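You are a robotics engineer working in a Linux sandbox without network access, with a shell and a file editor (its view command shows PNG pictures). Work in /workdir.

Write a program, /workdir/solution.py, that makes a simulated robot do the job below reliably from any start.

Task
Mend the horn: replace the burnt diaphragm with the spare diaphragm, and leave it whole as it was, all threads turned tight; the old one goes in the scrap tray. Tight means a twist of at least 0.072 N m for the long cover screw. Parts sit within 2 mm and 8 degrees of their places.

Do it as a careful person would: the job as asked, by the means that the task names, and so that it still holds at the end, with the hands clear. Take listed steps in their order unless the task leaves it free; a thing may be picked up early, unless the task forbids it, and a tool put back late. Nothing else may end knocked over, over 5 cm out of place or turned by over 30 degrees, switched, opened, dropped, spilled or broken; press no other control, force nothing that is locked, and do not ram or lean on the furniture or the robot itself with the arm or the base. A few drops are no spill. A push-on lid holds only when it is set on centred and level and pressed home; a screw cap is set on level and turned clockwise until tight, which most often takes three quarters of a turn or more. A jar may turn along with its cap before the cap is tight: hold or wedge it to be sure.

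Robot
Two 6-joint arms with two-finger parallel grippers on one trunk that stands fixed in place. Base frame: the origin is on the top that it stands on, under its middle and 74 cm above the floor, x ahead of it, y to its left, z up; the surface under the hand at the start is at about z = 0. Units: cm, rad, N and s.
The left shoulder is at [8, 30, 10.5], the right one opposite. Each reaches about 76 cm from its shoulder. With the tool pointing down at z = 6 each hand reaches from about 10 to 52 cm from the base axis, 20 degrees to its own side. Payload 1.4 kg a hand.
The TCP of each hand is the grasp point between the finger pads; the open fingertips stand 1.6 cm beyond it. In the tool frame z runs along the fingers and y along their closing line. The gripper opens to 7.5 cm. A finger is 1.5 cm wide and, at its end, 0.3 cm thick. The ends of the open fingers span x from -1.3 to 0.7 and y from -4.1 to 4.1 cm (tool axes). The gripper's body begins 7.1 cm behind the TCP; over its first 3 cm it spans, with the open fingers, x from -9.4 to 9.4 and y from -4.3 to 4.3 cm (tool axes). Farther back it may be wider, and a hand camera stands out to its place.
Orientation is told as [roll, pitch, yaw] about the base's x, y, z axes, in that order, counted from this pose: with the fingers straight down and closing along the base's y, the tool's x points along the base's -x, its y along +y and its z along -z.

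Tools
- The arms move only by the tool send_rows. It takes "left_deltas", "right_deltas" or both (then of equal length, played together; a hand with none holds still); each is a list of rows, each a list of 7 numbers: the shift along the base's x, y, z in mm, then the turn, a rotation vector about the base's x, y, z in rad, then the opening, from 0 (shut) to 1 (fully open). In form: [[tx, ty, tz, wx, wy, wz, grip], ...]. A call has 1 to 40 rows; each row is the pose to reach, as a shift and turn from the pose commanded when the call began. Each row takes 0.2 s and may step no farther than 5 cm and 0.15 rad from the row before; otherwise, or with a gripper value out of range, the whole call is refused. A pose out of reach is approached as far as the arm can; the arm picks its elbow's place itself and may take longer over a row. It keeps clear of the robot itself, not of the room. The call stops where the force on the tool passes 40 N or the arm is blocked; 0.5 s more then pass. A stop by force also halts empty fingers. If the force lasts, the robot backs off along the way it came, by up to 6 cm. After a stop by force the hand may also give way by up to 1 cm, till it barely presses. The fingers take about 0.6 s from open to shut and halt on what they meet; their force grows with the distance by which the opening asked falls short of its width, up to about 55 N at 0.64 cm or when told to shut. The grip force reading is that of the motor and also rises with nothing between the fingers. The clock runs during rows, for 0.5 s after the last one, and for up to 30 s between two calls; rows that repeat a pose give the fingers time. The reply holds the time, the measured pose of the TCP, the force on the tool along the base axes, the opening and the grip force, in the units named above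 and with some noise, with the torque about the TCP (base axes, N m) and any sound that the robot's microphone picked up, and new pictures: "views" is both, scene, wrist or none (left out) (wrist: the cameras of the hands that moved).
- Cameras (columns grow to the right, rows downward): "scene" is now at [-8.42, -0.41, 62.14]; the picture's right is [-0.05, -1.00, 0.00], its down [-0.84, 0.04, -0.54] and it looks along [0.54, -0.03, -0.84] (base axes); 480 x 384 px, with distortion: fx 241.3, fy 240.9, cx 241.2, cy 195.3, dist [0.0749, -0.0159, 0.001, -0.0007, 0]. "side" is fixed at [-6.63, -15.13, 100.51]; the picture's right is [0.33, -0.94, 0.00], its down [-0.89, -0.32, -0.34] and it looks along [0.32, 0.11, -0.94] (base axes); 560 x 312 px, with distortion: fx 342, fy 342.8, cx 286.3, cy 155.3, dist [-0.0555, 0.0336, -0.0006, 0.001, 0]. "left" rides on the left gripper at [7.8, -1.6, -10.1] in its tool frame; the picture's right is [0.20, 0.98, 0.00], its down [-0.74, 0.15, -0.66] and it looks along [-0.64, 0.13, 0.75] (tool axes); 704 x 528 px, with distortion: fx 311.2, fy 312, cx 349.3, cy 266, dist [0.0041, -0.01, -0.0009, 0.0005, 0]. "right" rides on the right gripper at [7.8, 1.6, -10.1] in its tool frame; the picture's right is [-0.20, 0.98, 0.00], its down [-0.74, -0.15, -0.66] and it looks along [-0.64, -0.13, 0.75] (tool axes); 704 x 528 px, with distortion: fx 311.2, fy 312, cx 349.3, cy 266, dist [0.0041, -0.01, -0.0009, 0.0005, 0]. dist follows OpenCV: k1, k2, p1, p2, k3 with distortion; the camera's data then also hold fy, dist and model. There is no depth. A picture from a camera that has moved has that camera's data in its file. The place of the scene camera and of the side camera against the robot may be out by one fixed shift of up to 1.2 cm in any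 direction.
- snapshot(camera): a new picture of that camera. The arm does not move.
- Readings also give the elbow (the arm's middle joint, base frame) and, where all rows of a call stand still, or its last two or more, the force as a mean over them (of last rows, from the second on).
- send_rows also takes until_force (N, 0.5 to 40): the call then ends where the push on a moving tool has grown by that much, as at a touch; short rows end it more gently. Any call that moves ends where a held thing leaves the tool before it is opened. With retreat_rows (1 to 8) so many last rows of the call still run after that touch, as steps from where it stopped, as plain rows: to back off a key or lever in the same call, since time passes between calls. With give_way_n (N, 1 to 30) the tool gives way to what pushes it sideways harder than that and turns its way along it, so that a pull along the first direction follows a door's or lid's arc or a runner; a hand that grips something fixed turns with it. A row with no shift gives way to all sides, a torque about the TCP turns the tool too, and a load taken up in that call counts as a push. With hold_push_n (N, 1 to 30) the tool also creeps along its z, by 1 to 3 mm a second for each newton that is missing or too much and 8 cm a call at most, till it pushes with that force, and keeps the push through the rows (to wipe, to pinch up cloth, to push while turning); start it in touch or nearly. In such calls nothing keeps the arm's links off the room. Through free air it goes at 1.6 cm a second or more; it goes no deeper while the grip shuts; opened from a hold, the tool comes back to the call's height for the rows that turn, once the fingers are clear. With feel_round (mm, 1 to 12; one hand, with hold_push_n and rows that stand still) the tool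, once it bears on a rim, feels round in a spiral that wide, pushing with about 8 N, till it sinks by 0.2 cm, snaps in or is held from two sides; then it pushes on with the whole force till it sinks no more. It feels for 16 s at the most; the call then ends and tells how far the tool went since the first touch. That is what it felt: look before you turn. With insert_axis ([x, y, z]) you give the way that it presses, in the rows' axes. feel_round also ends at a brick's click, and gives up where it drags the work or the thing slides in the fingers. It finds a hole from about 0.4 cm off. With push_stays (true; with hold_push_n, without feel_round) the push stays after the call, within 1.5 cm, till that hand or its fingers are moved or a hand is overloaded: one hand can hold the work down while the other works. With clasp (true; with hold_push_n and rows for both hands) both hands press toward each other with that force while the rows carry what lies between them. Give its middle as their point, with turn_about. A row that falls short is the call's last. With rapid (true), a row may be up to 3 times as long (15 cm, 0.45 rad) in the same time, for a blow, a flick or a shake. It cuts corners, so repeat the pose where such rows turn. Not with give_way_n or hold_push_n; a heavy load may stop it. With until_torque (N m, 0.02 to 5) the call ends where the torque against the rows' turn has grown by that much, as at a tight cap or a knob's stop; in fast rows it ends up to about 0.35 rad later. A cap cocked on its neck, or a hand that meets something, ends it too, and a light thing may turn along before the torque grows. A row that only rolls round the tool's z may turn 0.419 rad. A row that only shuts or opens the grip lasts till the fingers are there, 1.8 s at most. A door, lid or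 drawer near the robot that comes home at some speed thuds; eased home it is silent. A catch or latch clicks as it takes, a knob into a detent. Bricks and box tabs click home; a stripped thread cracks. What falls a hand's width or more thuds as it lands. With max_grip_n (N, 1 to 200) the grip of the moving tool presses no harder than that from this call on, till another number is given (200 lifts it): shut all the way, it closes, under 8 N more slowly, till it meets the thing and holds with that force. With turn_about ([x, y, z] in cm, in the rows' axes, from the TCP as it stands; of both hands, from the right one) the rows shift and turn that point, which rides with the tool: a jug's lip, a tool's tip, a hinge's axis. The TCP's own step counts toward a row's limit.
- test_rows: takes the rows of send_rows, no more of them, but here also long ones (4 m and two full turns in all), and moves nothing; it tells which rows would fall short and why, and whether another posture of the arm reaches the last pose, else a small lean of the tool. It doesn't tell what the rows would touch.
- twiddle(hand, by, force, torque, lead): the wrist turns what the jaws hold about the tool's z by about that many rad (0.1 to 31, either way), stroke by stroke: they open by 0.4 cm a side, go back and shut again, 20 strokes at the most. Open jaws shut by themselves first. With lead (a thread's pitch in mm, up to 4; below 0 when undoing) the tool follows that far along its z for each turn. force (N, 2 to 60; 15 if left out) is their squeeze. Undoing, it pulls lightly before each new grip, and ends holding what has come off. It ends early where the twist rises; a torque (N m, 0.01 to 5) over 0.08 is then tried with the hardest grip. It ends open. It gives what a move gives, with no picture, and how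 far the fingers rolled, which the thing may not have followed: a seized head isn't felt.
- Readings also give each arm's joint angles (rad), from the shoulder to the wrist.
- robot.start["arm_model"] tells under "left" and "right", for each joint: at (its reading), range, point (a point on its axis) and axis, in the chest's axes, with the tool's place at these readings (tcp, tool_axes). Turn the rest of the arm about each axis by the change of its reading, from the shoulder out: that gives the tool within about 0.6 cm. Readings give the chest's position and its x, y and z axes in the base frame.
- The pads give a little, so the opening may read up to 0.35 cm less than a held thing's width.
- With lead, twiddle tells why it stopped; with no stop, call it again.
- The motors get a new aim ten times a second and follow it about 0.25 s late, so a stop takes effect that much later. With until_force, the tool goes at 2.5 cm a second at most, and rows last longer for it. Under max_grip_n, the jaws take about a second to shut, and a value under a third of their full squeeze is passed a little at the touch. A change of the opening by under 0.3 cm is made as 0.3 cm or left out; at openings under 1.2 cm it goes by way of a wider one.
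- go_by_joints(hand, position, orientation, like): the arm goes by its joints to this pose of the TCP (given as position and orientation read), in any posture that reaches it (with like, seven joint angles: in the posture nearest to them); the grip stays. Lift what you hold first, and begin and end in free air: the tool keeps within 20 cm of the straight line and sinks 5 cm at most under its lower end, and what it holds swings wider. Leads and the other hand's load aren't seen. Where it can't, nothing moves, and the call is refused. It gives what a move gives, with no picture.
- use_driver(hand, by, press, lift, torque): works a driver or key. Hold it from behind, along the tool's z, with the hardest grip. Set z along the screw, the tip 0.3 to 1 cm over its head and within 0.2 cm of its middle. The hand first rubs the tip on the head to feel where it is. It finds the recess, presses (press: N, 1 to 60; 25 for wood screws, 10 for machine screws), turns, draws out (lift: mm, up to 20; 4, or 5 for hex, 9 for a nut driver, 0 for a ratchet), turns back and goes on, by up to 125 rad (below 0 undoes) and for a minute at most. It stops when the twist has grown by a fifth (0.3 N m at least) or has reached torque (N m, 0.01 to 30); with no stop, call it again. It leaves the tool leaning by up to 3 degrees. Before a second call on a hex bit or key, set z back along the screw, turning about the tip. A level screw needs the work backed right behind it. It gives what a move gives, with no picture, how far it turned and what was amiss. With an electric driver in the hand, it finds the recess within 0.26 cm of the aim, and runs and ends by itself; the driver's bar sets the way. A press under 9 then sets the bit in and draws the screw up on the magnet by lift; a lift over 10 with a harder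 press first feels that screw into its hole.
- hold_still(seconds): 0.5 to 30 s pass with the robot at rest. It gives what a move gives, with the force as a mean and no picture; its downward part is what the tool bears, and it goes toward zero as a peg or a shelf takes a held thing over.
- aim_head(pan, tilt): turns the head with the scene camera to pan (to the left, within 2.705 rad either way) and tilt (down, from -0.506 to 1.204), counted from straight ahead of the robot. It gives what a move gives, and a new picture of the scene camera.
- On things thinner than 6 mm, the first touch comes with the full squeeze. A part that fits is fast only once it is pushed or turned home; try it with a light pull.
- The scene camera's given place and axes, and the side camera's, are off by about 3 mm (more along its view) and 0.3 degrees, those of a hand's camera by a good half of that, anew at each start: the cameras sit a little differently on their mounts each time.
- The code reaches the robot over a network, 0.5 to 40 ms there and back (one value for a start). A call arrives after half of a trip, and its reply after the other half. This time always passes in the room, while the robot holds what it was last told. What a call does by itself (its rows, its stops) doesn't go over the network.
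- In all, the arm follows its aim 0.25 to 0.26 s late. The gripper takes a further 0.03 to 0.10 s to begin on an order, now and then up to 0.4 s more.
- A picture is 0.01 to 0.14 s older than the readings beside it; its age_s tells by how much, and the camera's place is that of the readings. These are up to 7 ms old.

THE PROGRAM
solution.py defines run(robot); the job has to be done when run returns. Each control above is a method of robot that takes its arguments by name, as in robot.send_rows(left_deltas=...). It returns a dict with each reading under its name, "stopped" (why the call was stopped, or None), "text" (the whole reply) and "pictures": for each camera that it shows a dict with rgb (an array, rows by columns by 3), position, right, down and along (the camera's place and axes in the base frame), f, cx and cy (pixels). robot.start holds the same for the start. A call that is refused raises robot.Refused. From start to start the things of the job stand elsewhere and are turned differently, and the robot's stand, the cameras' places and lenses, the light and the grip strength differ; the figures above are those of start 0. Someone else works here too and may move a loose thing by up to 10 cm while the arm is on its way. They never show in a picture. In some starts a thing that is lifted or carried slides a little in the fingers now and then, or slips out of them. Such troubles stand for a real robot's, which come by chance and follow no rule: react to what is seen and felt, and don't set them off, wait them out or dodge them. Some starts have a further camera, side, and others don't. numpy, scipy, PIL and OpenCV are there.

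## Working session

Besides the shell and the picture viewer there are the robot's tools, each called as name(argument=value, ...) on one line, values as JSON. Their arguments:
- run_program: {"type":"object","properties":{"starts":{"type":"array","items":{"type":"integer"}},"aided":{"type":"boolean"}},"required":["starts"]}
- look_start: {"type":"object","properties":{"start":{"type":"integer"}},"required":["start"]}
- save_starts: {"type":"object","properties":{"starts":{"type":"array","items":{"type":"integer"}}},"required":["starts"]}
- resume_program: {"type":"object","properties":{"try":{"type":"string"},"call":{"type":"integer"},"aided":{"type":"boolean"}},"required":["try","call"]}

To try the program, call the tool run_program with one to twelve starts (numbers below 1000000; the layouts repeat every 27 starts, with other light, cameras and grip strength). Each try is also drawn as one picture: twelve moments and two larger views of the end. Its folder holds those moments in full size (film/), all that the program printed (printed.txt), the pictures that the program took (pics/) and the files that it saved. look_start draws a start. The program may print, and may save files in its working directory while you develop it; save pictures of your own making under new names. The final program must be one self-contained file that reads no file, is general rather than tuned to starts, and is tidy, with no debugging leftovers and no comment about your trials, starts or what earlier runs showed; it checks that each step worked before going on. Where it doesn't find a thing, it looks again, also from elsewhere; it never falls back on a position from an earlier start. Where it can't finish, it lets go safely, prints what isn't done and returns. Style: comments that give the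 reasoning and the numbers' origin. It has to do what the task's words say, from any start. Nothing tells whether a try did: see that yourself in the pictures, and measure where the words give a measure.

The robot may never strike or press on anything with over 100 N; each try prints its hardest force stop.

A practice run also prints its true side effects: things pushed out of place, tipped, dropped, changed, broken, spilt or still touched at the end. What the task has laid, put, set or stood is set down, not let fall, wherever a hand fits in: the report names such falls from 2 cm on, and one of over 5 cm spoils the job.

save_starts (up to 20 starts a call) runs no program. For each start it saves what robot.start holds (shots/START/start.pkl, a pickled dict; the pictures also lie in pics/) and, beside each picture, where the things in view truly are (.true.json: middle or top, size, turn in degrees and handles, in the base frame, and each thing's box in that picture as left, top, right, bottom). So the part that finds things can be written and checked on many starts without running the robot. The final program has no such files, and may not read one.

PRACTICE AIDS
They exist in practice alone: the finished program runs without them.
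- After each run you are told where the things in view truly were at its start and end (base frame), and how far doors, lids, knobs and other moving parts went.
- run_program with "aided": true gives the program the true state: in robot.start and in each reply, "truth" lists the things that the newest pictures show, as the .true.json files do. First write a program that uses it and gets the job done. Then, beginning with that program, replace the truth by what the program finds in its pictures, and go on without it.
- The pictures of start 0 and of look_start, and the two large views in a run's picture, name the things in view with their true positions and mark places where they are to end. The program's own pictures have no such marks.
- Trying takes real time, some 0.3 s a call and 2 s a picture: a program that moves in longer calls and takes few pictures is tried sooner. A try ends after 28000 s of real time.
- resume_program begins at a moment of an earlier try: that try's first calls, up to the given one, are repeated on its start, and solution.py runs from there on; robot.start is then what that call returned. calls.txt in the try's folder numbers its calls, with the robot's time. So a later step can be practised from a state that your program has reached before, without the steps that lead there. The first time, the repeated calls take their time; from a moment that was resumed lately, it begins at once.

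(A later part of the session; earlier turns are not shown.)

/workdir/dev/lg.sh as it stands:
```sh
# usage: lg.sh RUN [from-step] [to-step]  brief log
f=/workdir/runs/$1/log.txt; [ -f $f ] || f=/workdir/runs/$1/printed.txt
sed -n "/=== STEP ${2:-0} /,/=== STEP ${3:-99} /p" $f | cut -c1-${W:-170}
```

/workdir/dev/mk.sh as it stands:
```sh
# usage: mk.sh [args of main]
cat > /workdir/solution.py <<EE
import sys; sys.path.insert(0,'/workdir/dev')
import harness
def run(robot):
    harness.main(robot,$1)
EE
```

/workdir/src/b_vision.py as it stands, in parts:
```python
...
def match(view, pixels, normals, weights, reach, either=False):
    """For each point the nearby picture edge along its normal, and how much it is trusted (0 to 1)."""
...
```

View /workdir/v/a.png

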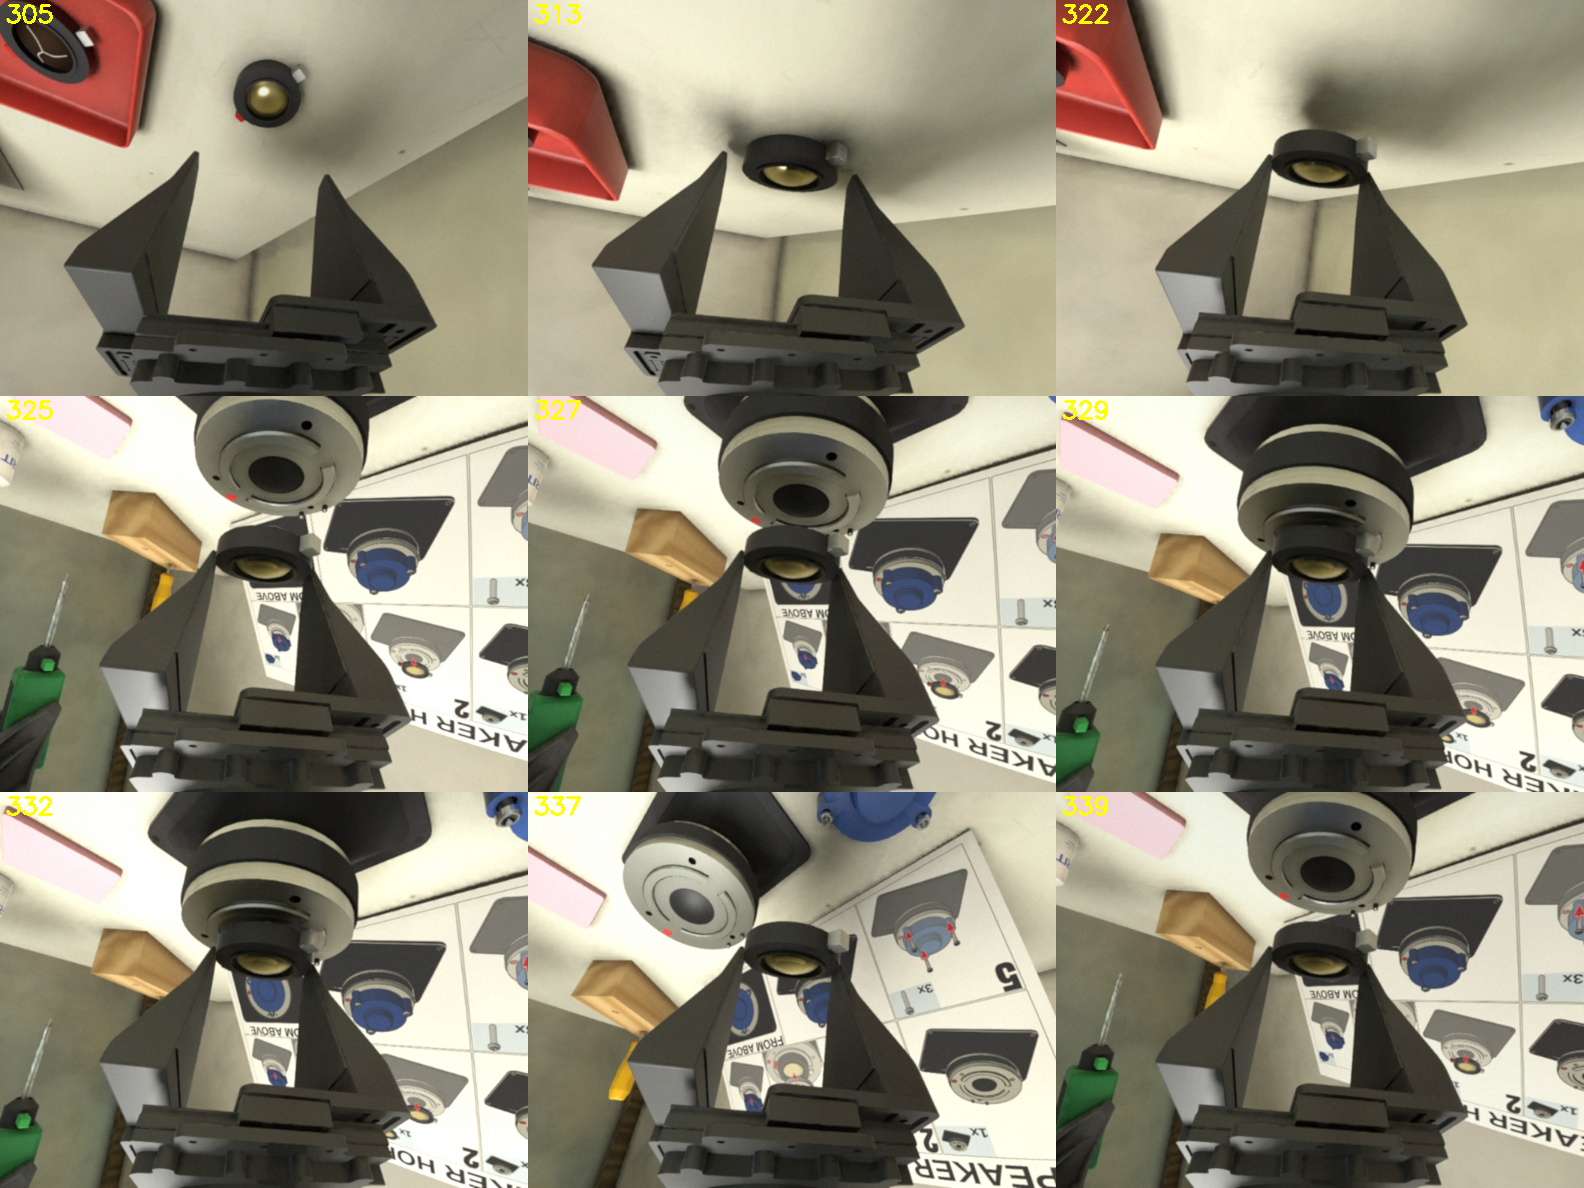

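```bash
cd /workdir && bash dev/mk.sh "last=7"; grep -n "class Fit" -A125 src/b_vision.py | cut -d- -f2- | cut -c1-125
```

```text
310:class Fit:
    """The pose of a model in the camera that puts its outline on the picture's edges.

    guess and doubt (its covariance) are what is known beforehand. share is the part of the outline
    that ends within a pixel of an edge, count the number of such points.
    """
    # Neighbouring points err alike, so each counts as a measurement good to 0.8 px only.
    NOISE = .8

    def __init__(self, view, solids, guess, doubt, others=(), start=None):
        self.pose, self.prior, self.doubt = guess if start is None else start, doubt, doubt
        self.share, self.count, self.needed = 0., 0, .45
        known = np.linalg.inv(doubt)
        edges = Edges(view, solids, self.pose, others)
        if len(edges.points) < 12:
            return
        _, J = pixel_slopes(view, self.pose, edges.points, edges.normals)
        unsure = 3 * np.sqrt(((J @ doubt) * J).sum(1).max())
        # In the wrong place up to 0.4 of an outline meets edges by chance, and more if it may roam.
        # But the ring mirrors the table and the burnt diaphragm is black on black: they show only half of theirs.
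        self.needed = np.interp(unsure, (10, 30), (.45, .56)) * (.72 if solids in (RING, BURNT) else 1)
        for reach, sharp in ((70, False), (14, True)) if unsure > 9 and start is None else ():
            edges = Edges(view, solids, self.pose, others)
            if len(edges.points) < 12:
                return
            _, J = pixel_slopes(view, self.pose, edges.points, edges.normals)
            wanted = edges.normals @ best_shift(view, edges, int(min(unsure, reach)), sharp)
            self.pose = nudge(self.pose, np.linalg.solve(
                J.T @ J / 50 + known, J.T @ wanted / 50 + known @ gap(self.pose, guess)))
        for reach in (9, 7, 5, 4, 3, 2.5, 2.5)[0 if unsure > 5 else 2:]:
            edges = Edges(view, solids, self.pose, others)
            if len(edges.points) < 12:
                return
            matches = match(view, edges.pixels, edges.normals, edges.weights, reach, edges.shiny)
            found = [(edges.points, edges.normals, *matches)]
            found += [match_rod(view, solid, self.pose, others, reach) for solid in solids if isinstance(solid, Rod)]
            points, normals, aims, trust = (np.concatenate(part) for part in zip(*found))
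            for _ in range(3):
                pixels, J = pixel_slopes(view, self.pose, points, normals)
                miss = ((aims - pixels) * normals).sum(1)
                weight = trust / (1 + (4 * miss / reach) ** 2) ** 2 / (self.NOISE * reach / 2.5) ** 2
                info = J.T @ (J * weight[:, None]) + known
                self.pose = nudge(self.pose, np.linalg.solve(
                    info, J.T @ (weight * miss) + known @ gap(self.pose, guess)))
        self.good, self.points = (trust > .3) & (abs(miss) < 1), points
        self.doubt, self.count = np.linalg.inv(info), int(self.good.sum())
        self.share = self.good[:len(edges.points)].mean()

    def sound(self):
        return self.share > self.needed and self.count >= 18


def tab_turn(view, solids, T, others):
    """By how much a part fitted at T is turned wrong; 0 unless its tabs or lugs clearly fit better elsewhere.

    Its round outline fits at any turn, and a fit may lay one side of a tab on the other side.
    """
    turns, scores = np.radians(np.arange(-30, 31, 1.5)) * (2 if solids is COVER else 1), []
    for turn in turns:
        edges = Edges(view, solids, T @ turned(turn), others)
        tabs = np.linalg.norm(edges.points[:, :2], axis=1) > solids[0].radius + .05
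        if tabs.sum() < 3:
            scores.append(0)
            continue
        aims, trust = match(view, edges.pixels[tabs], edges.normals[tabs], edges.weights[tabs], 2, edges.shiny[tabs])
        scores.append(trust @ np.exp(-((aims - edges.pixels[tabs]) ** 2).sum(1) / 1.5) / (tabs.sum() + 10))
    here = np.max(scores, where=abs(turns) < .06, initial=.25)
    return turns[np.argmax(scores)] if max(scores) > 1.3 * here else 0


# The two fingers as a hand camera sees them: corners in the right tool's axes, y counted from the
# finger's inner face (measured from the pictures). The left hand is the mirror image.
FINGER_OUTLINES = (
    np.array([[-4.93, -.22, -3.15], [-.7, -.01, 1.66], [.49, -.06, 1.87], [.64, -.28, 1.74],
              [.65, -.75, -1.02], [.57, -2.36, -4.7], [.42, -2.49, -6.74]]),
    np.array([[.58, 2.5, -6.1], [.61, 2.5, -5.22], [.63, .74, -1.02], [.63, .26, 1.78],
              [.39, .02, 2.05], [-1.08, -.04, 1.14], [-6.37, .3, -4.77]]))


def finger_outlines(mirror, width):
    return [(outline + [0, side * width / 2, 0]) * [1, mirror, 1] for side, outline in zip((-1, 1), FINGER_OUTLINES)]


def hide_gripper(view, mount, mirror, width):
    """Mark the part of a hand camera's picture that the gripper itself covers."""
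    w = width / 2
    first, second = finger_outlines(mirror, width)
    slide = np.array([[.5, -2.5 - w, -6.7], [.6, 3.7 - w, -6.2], [-2, 3.7 - w, -6.2], [.6, 3.7 - w, -7.6],
                      [.5, -2.5 - w, -7.2]]) * [1, mirror, 1]
    root = np.array([[.6, 2.5 + w, -6.1], [-6, 3.2 + w, -5.5], [-8, 3.2 + w, -7.2], [-8, w, -7.2],
                     [.6, w, -6.1]]) * [1, mirror, 1]
    body = np.array([[x, y, z] for x, z in ((.7, -7.4), (-8, -7), (2, -12)) for y in (4.4, -4.4)])
    mask = np.zeros(view.hidden.shape, np.uint8)
    for corners in (first, second, slide, body, np.vstack([first[[0, 5, 6]], slide[:1]]),
                    np.vstack([second[[0, 6]], root])):
        pixels = view.pixel(apply(inv(mount), corners)).round().astype(np.int32)
        cv2.fillPoly(mask, [pixels if corners is first or corners is second else cv2.convexHull(pixels)], 1)
    mask[470:, 150:560] = 1
    view.hidden = cv2.dilate(mask, cv2.getStructuringElement(cv2.MORPH_ELLIPSE, (11, 11))) > 0


def fit_mount(view, given, mirror, width):
    """Where the camera really sits in the tool's axes: a millimetre or two from the given place."""
    points, directions = [], []
    for outline in finger_outlines(mirror, width):
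        for a, b in zip(outline, outline[1:]):
            length = np.linalg.norm(b - a)
            for share in np.linspace(0, 1, max(2, int(length / .15)) + 2)[1:-1]:
                if (a + share * (b - a))[0] > -3:
                    points.append(apply(inv(given), a + share * (b - a)))
                    directions.append(given[:3, :3].T @ (b - a) / length)
    points, directions = np.array(points), np.array(directions)
    T, known = np.eye(4), np.diag(np.r_[[.2] * 3, [.004] * 3] ** -2)
    for reach in (10, 8, 6, 4, 3, 2.5, 2.5):
        pixels = view.pixel(apply(T, points))
        along = view.pixel(apply(T, points + .01 * directions)) - pixels
        normals = mirror * np.c_[-along[:, 1], along[:, 0]] / np.linalg.norm(along, axis=1, keepdims=True)
        aims, trust = match(view, pixels, normals, np.tile([1 / 90, 0, 0], (len(points), 1)), reach)
        for _ in range(3):
            pixels, J = pixel_slopes(view, T, points, normals)
            miss = ((aims - pixels) * normals).sum(1)
            weight = trust / (1 + (4 * miss / reach) ** 2) ** 2 / (reach / 2.5) ** 2
            T = nudge(T, np.linalg.solve(J.T @ (J * weight[:, None]) + known,
                                         J.T @ (weight * miss) + known @ gap(T, np.eye(4))))
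    return given @ inv(T)
```

run_program(starts=[379], aided=true)

```text
start 379: the program ran to its end; ended at 477 s after 290 calls; force stops 0; side effects: hn drivers power is still touched; picture: runs/099_start379/film.png
truly, at the start (base frame, cm): spare diaphragm middle [18.3, -1.4, 0.8], turned -55.0 degrees; blue driver cover middle [33.2, -5.0, 9.8], turned -90.0 degrees; scrap top [33.8, 23.0, 0.4], turned -90.0 degrees; way bar (green end pushed in: it drives in; red: o middle [36.8, -36.1, 10.8], slid to -0.5 (shut -0.5, open 0.5); electric cross screwdriver middle [36.5, -36.3, 15.9], turned -67.0 degrees; electric cross screwdriver shaft middle [36.1, -36.3, 5.5], turned to 0.1 degrees (shut 0.0, open 360.0); tool block middle [39.5, -38.9, 3.5], turned -37.0 degrees; scrap tray middle [33.8, 23.0, 1.5], turned -90.0 degrees; pink packing pad middle [23.3, -23.0, 0.4], turned -90.0 degrees; spirit bottle middle [18.3, -33.0, 4.1], turned -91.0 degrees; screw block middle [21.8, 11.0, 1.3], turned -90.0 degrees; speaker horn middle [32.8, -5.0, 4.2], turned -90.0 degrees; leaflet middle [55.0, -6.4, 13.3], turned -89.0 degrees
truly, at the end (base frame, cm): spare diaphragm middle [32.7, -5.0, 8.6], turned -90.0 degrees; clamping ring middle [18.0, -9.6, 0.5], turned -109.0 degrees; blue driver cover middle [33.8, 12.2, 2.0], turned -71.0 degrees; burnt diaphragm middle [33.7, 23.1, 1.2], turned -52.0 degrees; scrap top [33.8, 23.0, 0.4], turned -90.0 degrees; electric cross screwdriver middle [26.3, -32.1, 29.4], turned -6.0 degrees; way bar (green end pushed in: it drives in; red: o middle [26.4, -31.6, 24.3], slid to -0.5 (shut -0.5, open 0.5); speaker horn middle [32.8, -5.0, 4.2], turned -90.0 degrees; electric cross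 screwdriver shaft middle [26.4, -32.0, 19.0], turned to 14602.9 degrees (shut 0.0, open 360.0); screw block middle [21.8, 11.0, 1.3], turned -90.0 degrees; leaflet middle [55.0, -6.4, 13.3], turned -89.0 degrees; pink packing pad middle [23.3, -23.0, 0.4], turned -90.0 degrees; cross screwdriver middle [42.9, -41.5, 10.1], turned -37.0 degrees; spirit bottle middle [18.3, -33.0, 4.1], turned -91.0 degrees; tool block middle [39.5, -38.9, 3.5], turned -37.0 degrees; scrap tray middle [33.8, 23.0, 1.5], turned -90.0 degrees
truly, parts that move: way bar (green end pushed in: it drives in; red: o slides from -5 (shut) to 5 (open) mm: -5 at the start, -5 to -5 on the way, -5 at the end; electric cross screwdriver shaft turns from 0 (shut) to 360 (open) degrees: 0.1 at the start, 0.1 to 14602.9 on the way, 14602.9 at the end
[end] 0.8
[turn] driver [  2.  -0.  -0.  -1.  -1. -30.] ERR [ -9.9 -11.5  -0.1] mm tilt [-0.9  0.8]
X 1 M 0 pick False 0 seat False 0 sink 3 run_driver 3 hunt 0
```

```bash
cd /workdir && W=175 bash dev/lg.sh 099_start379 7 8; ls runs/099_start379/fits | tail -24 | tr '\n' ' '; cat runs/098_start379/pics/332_left.json | head -c 700
```

```text
=== STEP 7 put in the spare diaphragm call 227 t 373.3 real 529
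> inspect(spare diaphragm, left) #227 t373
 = search(view, spare diaphragm) True [18.06 -2.06  0.  ] yaw 32 ERR [-2.4 -6.6  0. ] mm yaw -3 tilt 0
 .  229 l spare diaphragm 0.71/129 step [ 0.   0.  -2.2  0.3  0.1 -0. ] sd [12.2 12.2  5.2  6.9  6.8  5.7] ERR [-2.3 -6.7 -2. ] mm yaw -3 tilt 0
> install(spare diaphragm) #229 t379
 > park_part(spare diaphragm) #229 t379
  = waiting_place(spare diaphragm, [24]) (left h-1.83 t0.30,[30.85 37.68  0.  ]) 
  > pick(spare diaphragm, left h-1.83 t0.30) #229 t379
   = left.grip(7.50) None at [18.27 -2.45  7.63] w 7.46 F [-0.3, -1.3, -0.1] calls 1
   .  232 l spare diaphragm 0.80/135 step [ 0.3 -1.   0.8 -0.1 -0.2  0.4] sd [0.5 1.1 0.8 0.5 0.6 0.3] ERR [-2.2 -6.8 -1.8] mm yaw -3 tilt 0
   .  234 l spare diaphragm 0.80/134 step [ 0.   0.  -0.1  0.  -0.1  0.2] sd [0.4 0.5 0.6 0.3 0.4 0.2] ERR [-2.3 -6.8 -1.8] mm yaw -3 tilt 0
   .  236 l spare diaphragm 0.73/111 step [-0.   0.3 -0.4  0.1 -0.   0.1] sd [0.3 0.4 0.5 0.2 0.3 0.2] ERR [-2.5 -6.3 -1.8] mm yaw -2 tilt 0
   = left.settle([17.95 -1.71  2.34], (0.15,0.15,0.10), 0.03) True at [17.9  -1.57  2.38] w 7.46 F [-0.5, 0.5, 1.3] calls 0
   = left.grip(0) None at [17.9  -1.59  2.42] w 5.51 F [1.5, -0.2, 0.1] calls 3
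   = left.dip(3) -0.02 at [18.1  -2.21  5.43] w 5.51 F [0.6, -0.6, -1.5] calls 2
   .  242 l spare diaphragm 0.71/87 step [ 0.1 -0.6  0.1  0.   0.1  0.5] sd [1.1 1.6 1.3 2.  1.4 1.8] ERR [-2.5 -7.6 -1.1] mm yaw -2 tilt 5
  < pick True
  > set_down(left, [30.85 37.68  0.  ]) #242 t399
   .  244 l spare diaphragm 0.89/110 step [ 0.  -0.2 -0.1 -0.2 -0.  -0.6] sd [0.5 1.3 1.3 1.7 0.8 0.6] ERR [13.6 -8.9 -1.3] mm yaw -0 tilt 11
   = left.dip(-1.47) 0.07 at [30.3  37.86  2.42] w 5.51 F [0.2, 0.1, 1.9] calls 3
   = left.grip(5.61) None at [30.32 37.84  2.43] w 5.51 F [-0.5, -1.2, -0.2] calls 1
   = left.grip(7.50) None at [30.35 37.86  2.43] w 7.49 F [1.6, 0.3, -0.9] calls 1
   = left.dip(3.50) 0.06 at [31.16 38.15  5.89] w 7.49 F [1.3, -0.2, -1.1] calls 3
   .  254 l spare diaphragm 0.86/145 step [ 0.7  0.3 -1.2  0.  -0.   0.5] sd [4.6 4.7 1.7 0.4 0.4 1.8] ERR [12.8 -8.1 -0. ] mm yaw -1 tilt 0
   = left.grip(7.50) None at [31.21 38.1   6.  ] w 7.49 F [-0.2, 0.9, 0.4] calls 1
  < set_down True
 < park_part True
< install False
> inspect(spare diaphragm, left) #255 t423
 = search(view, spare diaphragm) True [30.7 37.7  0. ] yaw 63 ERR [12. -7.  0.] mm yaw -7 tilt 0
 TURN again
 .  257 l spare diaphragm 0.88/153 step [-0.3  0.3 -0.8 -0.   0.2 -0.6] sd [12.2 12.2  5.1  6.8  6.8  6.2] ERR [11.6 -7.1 -0.8] mm yaw -0 tilt 0
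> install(spare diaphragm) #257 t427
 > pick(spare diaphragm, left h-0.90 t0.60) #257 t427
  = left.grip(7.50) None at [31.06 37.97  7.35] w 7.49 F [0.4, -0.6, -0.3] calls 1
  .  260 l spare diaphragm 0.84/137 step [ 1.4 -2.2  1.4 -0.1  0.1  0. ] sd [1.1 1.3 1.6 0.6 0.7 0.4] ERR [13.2 -6.7 -0.6] mm yaw -0 tilt 0
  .  262 l spare diaphragm 0.83/126 step [-0.3  0.1 -0.4  0.2  0.  -0. ] sd [0.4 0.4 0.5 0.2 0.3 0.3] ERR [13.2 -6.9 -0.6] mm yaw -0 tilt 0
  .  264 l spare diaphragm 0.79/119 step [-0.2  0.2 -0.5  0.1  0.   0. ] sd [0.4 0.4 0.4 0.2 0.2 0.2] ERR [13.  -6.9 -0.7] mm yaw -0 tilt 0
  = left.settle([30.16 37.5   2.3 ], (0.15,0.15,0.10), 0.03) True at [30.18 37.46  2.2 ] w 7.49 F [1.0, 0.5, 0.7] calls 1
  = left.grip(0) None at [30.17 37.45  2.2 ] w 5.48 F [2.5, 0.5, 0.0] calls 3
  = left.dip(3) -0.03 at [30.94 37.7   5.15] w 5.48 F [-0.2, 0.0, -0.8] calls 3
  .  272 l spare diaphragm 0.90/111 step [-0.  -0.3  0.1  0.1  0.  -0.2] sd [1.3 1.4 1.3 1.8 1.6 1.8] ERR [13.7 -6.9 -0.1] mm yaw -0 tilt 7
 < pick True
 > seat(spare diaphragm) #272 t449
  > line_up(spare diaphragm) #272 t449
   .  274 l spare diaphragm 0.62/76 step [ 0.   0.   0.  -0.1 -0.1  0. ] sd [0.9 1.1 1.2 1.4 1.2 0.7] ERR [ -3.2 -13.    2.1] mm yaw -2 tilt 7
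   .  274 l horn 1.00/155 step [-2.2 -0.   1.3 -0.   0.  -0.2] sd [3.4 3.1 2.7 0.4 0.3 0.5] ERR [ -2.  -12.9  -0.4] mm yaw -2 tilt 0
   .  276 l spare diaphragm 0.61/53 step [-0.  -0.  -0.  -0.   0.1 -0.1] sd [0.9 1.1 1.3 1.4 1.2 0.8] ERR [ -1.1 -12.5   0.4] mm yaw -2 tilt 4
   .  276 l horn 0.98/201 step [ 0.3  0.6 -0.2  0.   0.1  0.1] sd [0.4 0.4 0.5 0.2 0.2 0.2] ERR [ -2.  -12.8  -0.4] mm yaw -2 tilt 0
   X  278 l spare diaphragm 0.41/31 step [-0.   0.   0.2  0.4  0.4 -0.1] sd [0.9 1.1 1.2 1.4 1.2 0.8] ERR [ -0.8 -12.9  -0.1] mm yaw -2 tilt 1
   .  278 l horn 0.92/181 step [ 0.1  0.  -0.   0.   0.   0. ] sd [0.3 0.3 0.5 0.1 0.1 0.2] ERR [ -2.  -12.8  -0.4] mm yaw -2 tilt 0
   = left.settle([32.09 -5.68 10.76], (0.06,0.06,0.12), 0.01, [0.7  0.04 2.26]) True at [32.12 -5.7  10.72] w 5.48 F [-1.2, 2.6, -1.1] calls 2
   .  281 l horn 0.97/183 step [ 0.4  0.1  0.   0.1 -0.   0.1] sd [0.3 0.3 0.4 0.1 0.1 0.1] ERR [ -1.9 -12.8  -0.4] mm yaw -2 tilt 0
   .  281 l spare diaphragm 0.49/37 step [ 0.1 -0.2  0.   0.3  0.1 -0.1] sd [0.9 1.1 1.2 1.4 1.2 0.8] ERR [ -1.1 -13.9  -0.2] mm yaw -2 tilt 1
  < line_up True
  = left.dip(-0.73, [0.68 0.04 2.27]) 0.01 at [32.16 -5.79 10.05] w 5.48 F [0.0, -0.3, -0.1] calls 2
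  = left.grip(5.58) None at [32.16 -5.8  10.08] w 5.48 F [-1.2, 0.8, 0.7] calls 1
  = left.grip(7.50) None at [32.16 -5.8  10.08] w 7.49 F [0.4, 0.6, -0.5] calls 1
  = left.dip(3) 0.05 at [32.1  -5.75 12.95] w 7.49 F [1.0, -1.2, -0.1] calls 3
  .  289 l horn 0.97/135 step [-0.  -0.1  0.4 -0.1 -0.  -0. ] sd [0.3 0.3 0.6 0.1 0.1 0.1] ERR [ -1.9 -12.8  -0.4] mm yaw -2 tilt 0
  .  289 l spare diaphragm 0.60/61 step [-0.2 -0.3  0.1  0.2 -0.1  1.3] sd [1.5 1.5 1.5 1.7 1.7 1.7] ERR [ -1.2 -13.1   0.2] mm yaw -1 tilt 0
  = left.grip(7.50) None at [32.14 -5.8  12.89] w 7.49 F [0.6, 0.2, 0.3] calls 1
  = sits(spare diaphragm) True [-0.2 -0.3  0.1  0.2 -0.1  1.4]
 < seat True
< install True
=== STEP 8 put in the ring call 290 t 477.3 real 662
264_spare.jpg 264_spare.pkl 272_spare.jpg 272_spare.pkl 274_horn.jpg 274_horn.pkl 274_spare.jpg 274_spare.pkl 276_horn.jpg 276_horn.pkl 276_spare.jpg 276_spare.pkl 278_horn.jpg 278_horn.pkl 278_spare.jpg 278_spare.pkl 281_horn.jpg 281_horn.pkl 281_spare.jpg 281_spare.pkl 289_horn.jpg 289_horn.pkl 289_spare.jpg 289_spare.pkl {"position": [24.45, 4.77, 14.23], "right": [0.6893, 0.7198, -0.0818], "down": [0.2518, -0.1323, 0.9587], "along": [0.6793, -0.6815, -0.2725], "f": 311.2, "cx": 349.3, "cy": 266.0, "fy": 312.0, "dist": [0.0041, -0.01, -0.0009, 0.0005, 0], "model": "radial", "age_s": 0.045}
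```

```bash
cd /workdir && cat > /tmp/m.py <<'EOF'
import cv2,numpy as np
ims=[cv2.imread('/workdir/runs/099_start379/fits/%d_spare.jpg'%n) for n in (274,278,281,289)]
ims=[cv2.resize(i,(700,int(700*i.shape[0]/i.shape[1]))) for i in ims]; h=max(i.shape[0] for i in ims)
ims=[np.pad(i,((0,h-i.shape[0]),(0,0),(0,0))) for i in ims]
cv2.imwrite('/workdir/v/a.png',np.vstack([np.hstack(ims[:2]),np.hstack(ims[2:])]))
EOF
python /tmp/m.py
cat > /tmp/s.py <<'EOF'
import glob,re,collections,numpy as np
R=collections.defaultdict(list)
for f in sorted(glob.glob('/workdir/runs/0[7-9]*/log.txt')):
    st=None
    for l in open(f):
        m=re.match(r' *> line_up\((\w+)',l)
        if m: st=m.group(1); low=False
        elif st and 'left.settle' in l: low='low'
        elif st and '< line_up' in l: low='after'
        elif st and '< seat' in l: st=None
        elif st and low:
            m=re.match(r' *[.X].? +\d+ l (\w+)[a-z ]* ([\d.]+)/(\d+)',l)
            if m and m.group(1)==st: R[st,low].append((float(m.group(2)),int(m.group(3)),f.split('/')[3]))
for k,v in R.items():
    v.sort(); print(k,len(v),np.quantile([x[0] for x in v],[.02,.1,.25,.5]).round(2),v[:9])
EOF
python /tmp/s.py; grep -n "^def match" -A32 src/b_vision.py | head -42| cut -d- -f2-; grep -n "class Edges" -A48 src/b_vision.py | cut -d- -f2-; grep -n "SPARE\b" -B6 -A3 src/d_models.py | head -30;  grep -n "^MATERIALS" -B3 -A8 src/b_vision.py
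```

```text
('spare', 'low') 92 [0.47 0.54 0.62 0.72] [(0.44, 33, '075_start85'), (0.45, 33, '085_start304'), (0.48, 36, '075_start85'), (0.49, 36, '095_start349'), (0.49, 37, '085_start309'), (0.49, 37, '099_start379'), (0.5, 37, '095_start352'), (0.51, 40, '071_start82'), (0.53, 42, '085_start201')]
('spare', 'after') 72 [0.66 0.7  0.74 0.78] [(0.6, 61, '099_start379'), (0.66, 63, '095_start348'), (0.67, 68, '085_start201'), (0.69, 65, '091_start324'), (0.69, 70, '071_start82'), (0.69, 72, '092_start319'), (0.69, 74, '091_start325'), (0.7, 69, '095_start352'), (0.7, 71, '095_start353')]
('ring', 'low') 97 [0.6  0.7  0.78 0.81] [(0.58, 99, '071_start58'), (0.59, 133, '092_start314'), (0.6, 134, '092_start314'), (0.6, 135, '092_start314'), (0.67, 92, '092_start314'), (0.67, 105, '092_start314'), (0.68, 129, '091_start325'), (0.68, 134, '092_start314'), (0.69, 129, '091_start324')]
('ring', 'after') 75 [0.65 0.68 0.7  0.73] [(0.5, 102, '095_start353'), (0.64, 120, '071_start64'), (0.66, 111, '071_start102'), (0.66, 124, '075_start85'), (0.66, 129, '085_start306'), (0.67, 131, '089_start321'), (0.68, 128, '071_start82'), (0.68, 130, '071_start55'), (0.68, 136, '095_start353')]
('cover', 'low') 386 [0.65 0.68 0.82 0.86] [(0.49, 72, '084_start201'), (0.5, 75, '084_start201'), (0.6, 114, '091_start324'), (0.62, 123, '091_start324'), (0.64, 141, '091_start324'), (0.64, 141, '091_start324'), (0.64, 142, '091_start324'), (0.65, 127, '091_start324'), (0.65, 142, '091_start324')]
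('cover', 'after') 297 [0.44 0.79 0.82 0.84] [(0.14, 25, '080_start201'), (0.23, 40, '087_start115'), (0.23, 41, '086_start301'), (0.3, 53, '086_start301'), (0.38, 64, '088_start301'), (0.42, 76, '086_start300'), (0.44, 76, '086_start301'), (0.56, 110, '084_start201'), (0.71, 99, '088_start308')]
239:def match(view, pixels, normals, weights, reach, either=False):
    """For each point the nearby picture edge along its normal, and how much it is trusted (0 to 1)."""
    offsets = np.arange(-reach, reach + .01, .5)
    across, along = normals[:, None], np.c_[normals[:, 1], -normals[:, 0]][:, None]
    at = pixels[:, None] + offsets[:, None] * across
    step = sum(view.sample(at + k * along + 1.2 * across) - view.sample(at + k * along - 1.2 * across)
               for k in (-1.5, 0, 1.5)) / 3
    step *= weights[:, None]
    strength = np.where(np.reshape(either, (-1, 1)), np.linalg.norm(step, axis=2), step.sum(2))
    before, here, after = strength[:, :-2], strength[:, 1:-1], strength[:, 2:]
    score = np.where((here >= before) & (here > after),
                     np.minimum(here, .6) * (1 - .5 * (offsets[1:-1] / reach) ** 2), -1)
    best = np.arange(len(pixels)), score.argmax(1)
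    bend = np.minimum(before[best] - 2 * here[best] + after[best], -1e-6)
    offset = offsets[1:-1][best[1]] + .25 * (before[best] - after[best]) / bend
    trust = np.where(score[best] > 0, np.clip((here[best] - .1) / .3, 0, 1), 0)
    return pixels + np.where(trust > 0, offset, 0)[:, None] * normals, trust


258:def match_rod(view, rod, T, others, reach):
    """Points on a rod's axis, their normals and places in the picture, and how much these are trusted."""
    points = np.outer(np.arange(*rod.z, .2)[1:], UP)
    seen = apply(T, points)
    pixels = view.pixel(seen)
    along = (pixels[-1] - pixels[0]) / np.linalg.norm(pixels[-1] - pixels[0])
    normal = np.array([-along[1], along[0]])
    half = np.linalg.norm(view.pixel(seen + rod.radius * np.cross(T[:3, 2], seen) /
                                     np.linalg.norm(np.cross(T[:3, 2], seen), axis=1, keepdims=True)) - pixels, axis=1)
    offsets, across = np.arange(-reach, reach + .01, .25), np.arange(-reach - 12, reach + 12, .5)
    at = pixels[:, None] + across[:, None] * normal
    change = sum(view.sample(at + k * along + .5 * normal) - view.sample(at + k * along - .5 * normal)
                 for k in (-2, 0, 2)) / 3
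    # The rod is a band in which the colour keeps changing, with calm on both sides; blur widens it by 1.5 px.
    busy = 1 - np.exp(-((change * [1, 1.5, 2]) ** 2).sum(2) / 4 ** 2)
    beyond = abs(across - offsets[:, None]) - half[:, None, None] - 1.5
    score = (busy[:, None] * -np.sin(np.pi * np.clip(beyond / 4, -1, 1))).sum(2)
    free = view.shows(pixels - 5 * normal) & view.shows(pixels + 5 * normal)
    free &= cast(others, seen / seen[:, 2:])[0] > seen[:, 2]
    score = cv2.blur(score * free[:, None], (1, 11))
    trust = np.clip(score.max(1) / 3, 0, 1) * free
    return points, np.tile(normal, (len(points), 1)), pixels + offsets[score.argmax(1), None] * normal, trust

204:class Edges:
    """The points of a model's outline that are in sight and have a change of colour across them."""

    def __init__(self, view, solids, T, others=()):
        rows = np.vstack([s.outline(inv(T)[:3, 3]) for s in solids])
        seen = apply(T, rows[:, :3])
        rows = rows[(seen[:, 2] > 2) & view.shows(view.pixel(seen))]
        seen = apply(T, rows[:, :3])
        pixels = view.pixel(seen)
        along = view.pixel(apply(T, rows[:, :3] + .01 * rows[:, 3:])) - pixels
        normals = np.c_[-along[:, 1], along[:, 0]] / (np.linalg.norm(along, axis=1, keepdims=True) + 1e-9)
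        # Rays 0.4 and 2 px to either side tell whether the edge is hidden, and what lies beside it.
        rays, across = seen / seen[:, 2:], np.c_[normals / view.focal, np.zeros(len(rows))]
        depth, material = cast([(solids, T), *others], np.vstack([rays + k * across for k in (.4, -.4, 2, -2)]))
        depth, material = depth.reshape(4, -1)[:2], material.reshape(4, -1)
        keep = (depth.max(0) > seen[:, 2] - .15) & (depth.min(0) > seen[:, 2] - .6)
        keep &= (material[0] == material[2]) & (material[1] == material[3])
        # The steel plate mirrors what stands on it, so no edge shows at the foot of that.
        keep &= ~((material[:2] == STEEL).any(0) & (rows[:, 2] < .3))
        shiny = keep & np.isin(material[:2], (SHINY, BLUE)).any(0)
        step = MEAN[material[0]] - MEAN[material[1]]
        weights = step / (SPREAD[material[0]] ** 2 + SPREAD[material[1]] ** 2)
        contrast = (weights * step).sum(1)
        keep = keep & (contrast > 2) | shiny
        self.points, self.pixels, self.normals = rows[keep, :3], pixels[keep], normals[keep]
        # The expected step scores 1; in shade, where all steps are smaller, they count for more.
        expected = (MEAN[material[0], 0] + MEAN[material[1], 0])[keep] / 2
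        light = view.light[tuple(np.round(self.pixels).astype(int).T[::-1])]
        gain = np.clip((expected + 25) / (light + 25), .8, 1.7)
        self.weights = weights[keep] * (gain / (contrast[keep] + 1e-9))[:, None]
        # Bright metal may be lighter or darker than what is beside it: a step either way will do.
        self.shiny = shiny[keep]
        self.weights[self.shiny] = np.outer(5 / (light[self.shiny] + 25), [1, .5, 0])


def match(view, pixels, normals, weights, reach, either=False):
    """For each point the nearby picture edge along its normal, and how much it is trusted (0 to 1)."""
    offsets = np.arange(-reach, reach + .01, .5)
    across, along = normals[:, None], np.c_[normals[:, 1], -normals[:, 0]][:, None]
    at = pixels[:, None] + offsets[:, None] * across
    step = sum(view.sample(at + k * along + 1.2 * across) - view.sample(at + k * along - 1.2 * across)
               for k in (-1.5, 0, 1.5)) / 3
    step *= weights[:, None]
    strength = np.where(np.reshape(either, (-1, 1)), np.linalg.norm(step, axis=2), step.sum(2))
    before, here, after = strength[:, :-2], strength[:, 1:-1], strength[:, 2:]
    score = np.where((here >= before) & (here > after),
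                     np.minimum(here, .6) * (1 - .5 * (offsets[1:-1] / reach) ** 2), -1)
    best = np.arange(len(pixels)), score.argmax(1)
    bend = np.minimum(before[best] - 2 * here[best] + after[best], -1e-6)
20-         Drum('blue', 1.795, (3, 4), edges='t'), *[Drum('blue', .725, (0, LUG), at) for at in BOLTS]]
21-COVER = [*SHELL, *[Drum('chrome', .45, (LUG, 3.3), at, edges='') for at in BOLTS]]
22-SCREW_HEAD = [Drum('bright', .45, (0, .3), step=.05), Drum('bright', .36, (.3, .4), edges='t', step=.05)]
23-RING = [Drum('bright', 2.8, (-.03, .87), bore=2.08, edges='tbsij', step=.2)]
24-FRAME = [Drum('black', 2.8, (.03, 1.17), bore=1.83, step=.2), Drum('black', 2., (1, 1.33), bore=1.83, edges='i'),
25-         Box('red', .43, (-3.5, -2.6), (.03, .84), step=.12), Box('bright', .43, (2.6, 3.5), (.03, .84), step=.12)]
26:SPARE = [*FRAME, Drum('gold', 1.63, (0, 1.04), edges='')]
27-BURNT = [*FRAME, Drum('black', 1.83, (0, 1.04), edges='')]
28-
29-# The driver: origin at its tip, z up the shaft, the way bar's green end toward +y.
--
42-        *[Box('red', x, y, (0, 3), trim=.5, step=.5) for wall in ((-6.5, -6.2), (6.2, 6.5))
43-          for x, y in ((wall, 6.5), (6.5, wall))]]
44-SCREW_BLOCK = [Box('wood', 2, 4.8, (0, 2.6))]
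45-PAD = [Box('pink', 4, 4, (0, .8))]
46-BOTTLE = [Drum('bright', 1.7, (0, 6), edges='s'), Drum('blue', .95, (6.4, 8.2))]
47-
48:MODELS = {'horn': HORN, 'cover': COVER, 'ring': RING, 'burnt diaphragm': BURNT, 'spare diaphragm': SPARE,
49-          'driver': DRIVER, 'tool block': BLOCK, 'scrap tray': TRAY, 'pad': PAD,
50-          'screw block': SCREW_BLOCK, 'bottle': BOTTLE}
51-
50-
51-
52-# Mean and spread of each material's (brightness, blueness, redness), read off the pictures.
53:MATERIALS = {
54-    'table': ((150, -30, 6), (40, 11, 4)), 'black': ((30, -2, 0), (12, 5, 4)),
55-    'steel': ((115, -15, 3), (40, 22, 6)), 'chrome': ((120, -8, 0), (60, 12, 6)),
56-    'bright': ((145, -20, 3), (35, 12, 6)), 'gold': ((95, -45, 10), (50, 20, 10)),
57-    'blue': ((62, 46, -20), (22, 14, 9)), 'red': ((85, -50, 100), (30, 20, 25)),
58-    'wood': ((115, -56, 28), (30, 12, 6)), 'yellow': ((130, -125, 40), (30, 25, 15)),
59-    'green': ((65, -15, -46), (22, 12, 14)), 'pink': ((155, -26, 50), (35, 12, 12))}
60-MEAN, SPREAD = np.array(list(MATERIALS.values()), float).transpose(1, 0, 2)
61-BLACK, STEEL, SHINY, BLUE = (list(MATERIALS).index(name) for name in ('black', 'steel', 'bright', 'blue'))
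```

View /workdir/v/a.png

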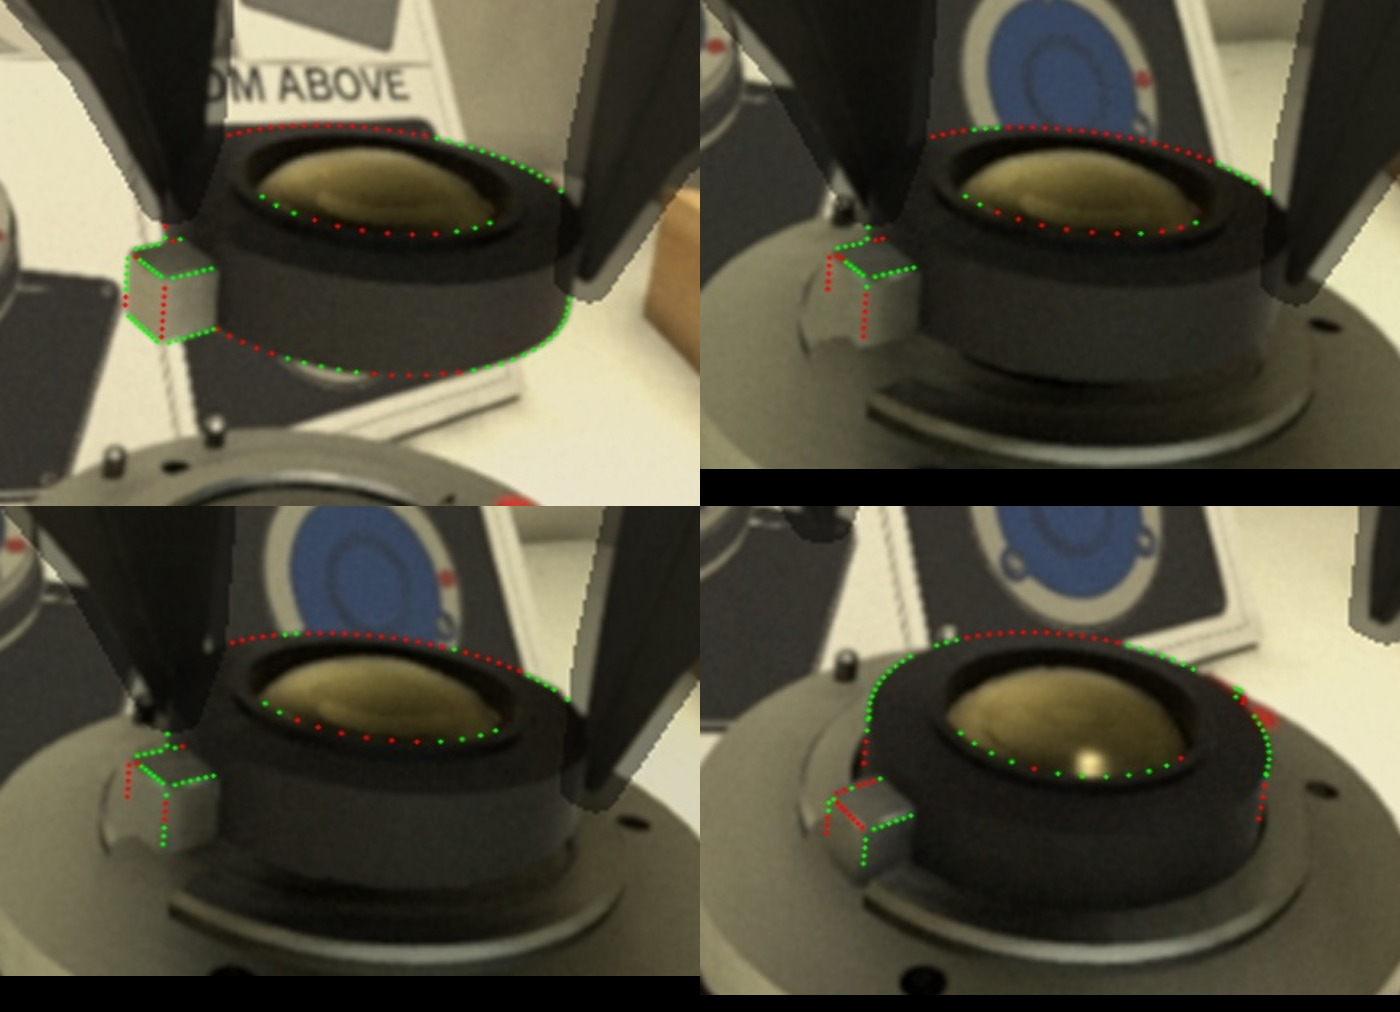

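```bash
cd /workdir && cat > /tmp/s.py <<'EOF'
import glob,re,collections,numpy as np
R=collections.defaultdict(list)
for f in sorted(glob.glob('/workdir/runs/0[7-9]*/log.txt')):
    run=f.split('/')[3]
    if run[:3] not in ('071','075','085','089','091','092','095','099'): continue
    stack=[]; step=None
    for l in open(f):
        if l.startswith('=== STEP'): step=int(l.split()[2]); stack=[]
        if 'slipped' in l: break
        d=len(l)-len(l.lstrip())
        m=re.match(r' *> (\w+)\(',l)
        if m: stack=stack[:d]+[m.group(1)]; continue
        m=re.match(r' *([.X]).? +\d+ ([lr]) ([a-z ]+) ([\d.]+)/(\d+)',l)
        if m:
            ctx=(stack[:d] or ['-'])[-1]
            R[m.group(3),step if m.group(3) in('driver','tool block') else '',ctx,m.group(2)].append((float(m.group(4)),int(m.group(5)),m.group(1),run[:3]+'_'+run[9:]))
for k,v in sorted(R.items(),key=str):
    v.sort()
    if v[0][0]<.6 or min(x[1] for x in v)<32: print(k,len(v),'X',sum(x[2]=='X' for x in v),np.quantile([x[0] for x in v],[0,.02,.1,.5]).round(2),'cnt',np.quantile([x[1] for x in v],[0,.02,.1]).round(),[x[3] for x in v[:3]])
EOF
python /tmp/s.py
```

```text
('burnt diaphragm', '', 'pick', 'l') 171 X 0 [0.47 0.51 0.61 0.73] cnt [40. 44. 52.] ['085_201', '085_309', '075_115']
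('cover', '', 'set_down', 'l') 130 X 1 [0.21 0.77 0.79 0.86] cnt [ 42. 146. 150.] ['095_349', '091_326', '085_307']
('driver', 3, 'aim_driver', 'l') 768 X 0 [0.58 0.79 0.82 0.95] cnt [39. 58. 67.] ['085_308', '075_113', '095_349']
('horn', '', 'hunt', 'l') 6 X 1 [0.   0.08 0.4  0.82] cnt [ 0. 18. 90.] ['085_308', '071_82', '071_55']
('horn', '', 'pick', 'l') 891 X 1 [0.7  0.88 0.93 0.98] cnt [16. 27. 50.] ['085_301', '071_85', '095_355']
('horn', '', 'seat', 'l') 127 X 0 [0.84 0.92 0.93 0.97] cnt [26. 32. 42.] ['085_300', '071_85', '085_309']
('ring', '', 'inspect', 'l') 41 X 1 [0.04 0.42 0.55 0.62] cnt [  9.  93. 123.] ['071_100', '089_318', '089_312']
('ring', '', 'line_up', 'l') 188 X 0 [0.58 0.62 0.69 0.79] cnt [105. 113. 126.] ['089_319', '089_318', '089_314']
('ring', '', 'pick', 'l') 453 X 1 [0.06 0.54 0.63 0.77] cnt [ 13. 118. 128.] ['071_100', '071_100', '089_320']
('ring', '', 'set_down', 'l') 88 X 1 [0.3  0.54 0.57 0.7 ] cnt [ 67. 118. 124.] ['071_100', '085_301', '071_64']
('scrap tray', '', 'inspect', 'l') 88 X 5 [0.1  0.44 0.61 0.82] cnt [10. 34. 41.] ['071_103', '071_85', '075_85']
('spare diaphragm', '', 'inspect', 'l') 64 X 1 [0.47 0.61 0.73 0.85] cnt [ 79. 104. 129.] ['085_308', '089_320', '085_304']
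('spare diaphragm', '', 'inspect', 'r') 139 X 1 [0.51 0.66 0.72 0.85] cnt [ 76. 105. 112.] ['092_320', '071_104', '091_323']
('spare diaphragm', '', 'line_up', 'l') 173 X 2 [0.41 0.46 0.57 0.74] cnt [31. 35. 47.] ['099_379', '075_85', '085_304']
('spare diaphragm', '', 'pick', 'l') 258 X 2 [0.   0.62 0.68 0.82] cnt [ 0. 73. 93.] ['089_316', '095_349', '089_320']
('spare diaphragm', '', 'pick', 'r') 212 X 5 [0.   0.18 0.71 0.86] cnt [ 0. 26. 96.] ['075_206', '091_333', '092_333']
('spare diaphragm', '', 'set_down', 'l') 38 X 1 [0.3  0.55 0.75 0.87] cnt [50. 75. 98.] ['085_304', '095_349', '071_100']
('tool block', 2, '-', 'r') 390 X 0 [0.7  0.79 0.93 1.  ] cnt [25. 27. 29.] ['091_328', '091_328', '091_323']
('tool block', 7, '-', 'r') 5 X 0 [0.76 0.77 0.82 0.94] cnt [26. 26. 26.] ['085_308', '085_308', '085_308']
```

```bash
cd /workdir && grep -B3 -A3 "X .* l horn" runs/085_start301/log.txt | cut -c1-130 | head -9; grep -h -B3 "= cover_comes_free" runs/0{71,75,85,89,91,92,95,99}*/log.txt | grep "l horn" | awk '{print $5}' | awk -F/ '{print $2}' | sort -n | head -8 | tr '\n' ' '; echo; grep -h "= cover_comes_free" runs/0{71,75,85,89,91,92,95,99}*/log.txt | sed 's/.*() //; s/[][]//g' > /tmp/c.txt; grep -h -B3 "= cover_comes_free" runs/0{71,75,85,89,91,92,95,99}*/log.txt | grep "dip(1.60)" | awk '{print $3}' | sort -n | tail -8 | tr '\n' ' '; python - <<'EOF'
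import numpy as np
L=[l.split() for l in open('/tmp/c.txt')]
A=np.array([[float(x) for x in l[1:]] for l in L]); print(len(L),[l for l in L if l[0]!='True'])
print('lift z',np.sort(A[:,2])[:8],'tilt',np.sort(np.hypot(A[:,3],A[:,4]))[-10:].round(1))
EOF
grep -h "= sits" runs/0{71,75,85,89,91,92,95,99}*/log.txt | sed 's/.*sits(//; s/[][)]//g; s/ diaphragm//' > /tmp/c.txt; python - <<'EOF'
import numpy as np
L=[l.split() for l in open('/tmp/c.txt')]
for n in ('spare','ring','cover'):
    A=np.array([[float(x) for x in l[2:]] for l in L if l[0]==n]); print(n,len(A),sum(l[1]=='False' for l in L if l[0]==n),'d',np.sort(np.linalg.norm(A[:,:3],axis=1))[-9:].round(1),'tilt',np.sort(np.hypot(A[:,3],A[:,4]))[-6:].round(1))
EOF
```

```text
80 86 89 90 91 91 92 93 
0.19 0.19 0.20 0.22 0.23 0.26 0.27 0.29 93 []
lift z [10.8 11.9 11.9 12.  12.3 12.3 12.7 12.8] tilt [ 6.1  7.   7.5  7.7  8.1  8.3  8.4  8.6 10.  10.4]
spare 111 6 d [1.  1.2 1.2 1.2 1.3 1.3 1.4 1.6 1.6] tilt [2.  2.4 2.7 2.8 3.4 3.5]
ring 82 13 d [1.6 1.7 1.7 1.7 1.7 1.8 2.2 2.8 4.8] tilt [2.2 2.2 2.2 2.2 2.5 2.6]
cover 64 4 d [1.  1.1 1.4 1.4 1.6 1.6 2.3 3.  4.2] tilt [0.8 0.9 1.6 2.9 4.3 4.4]
```

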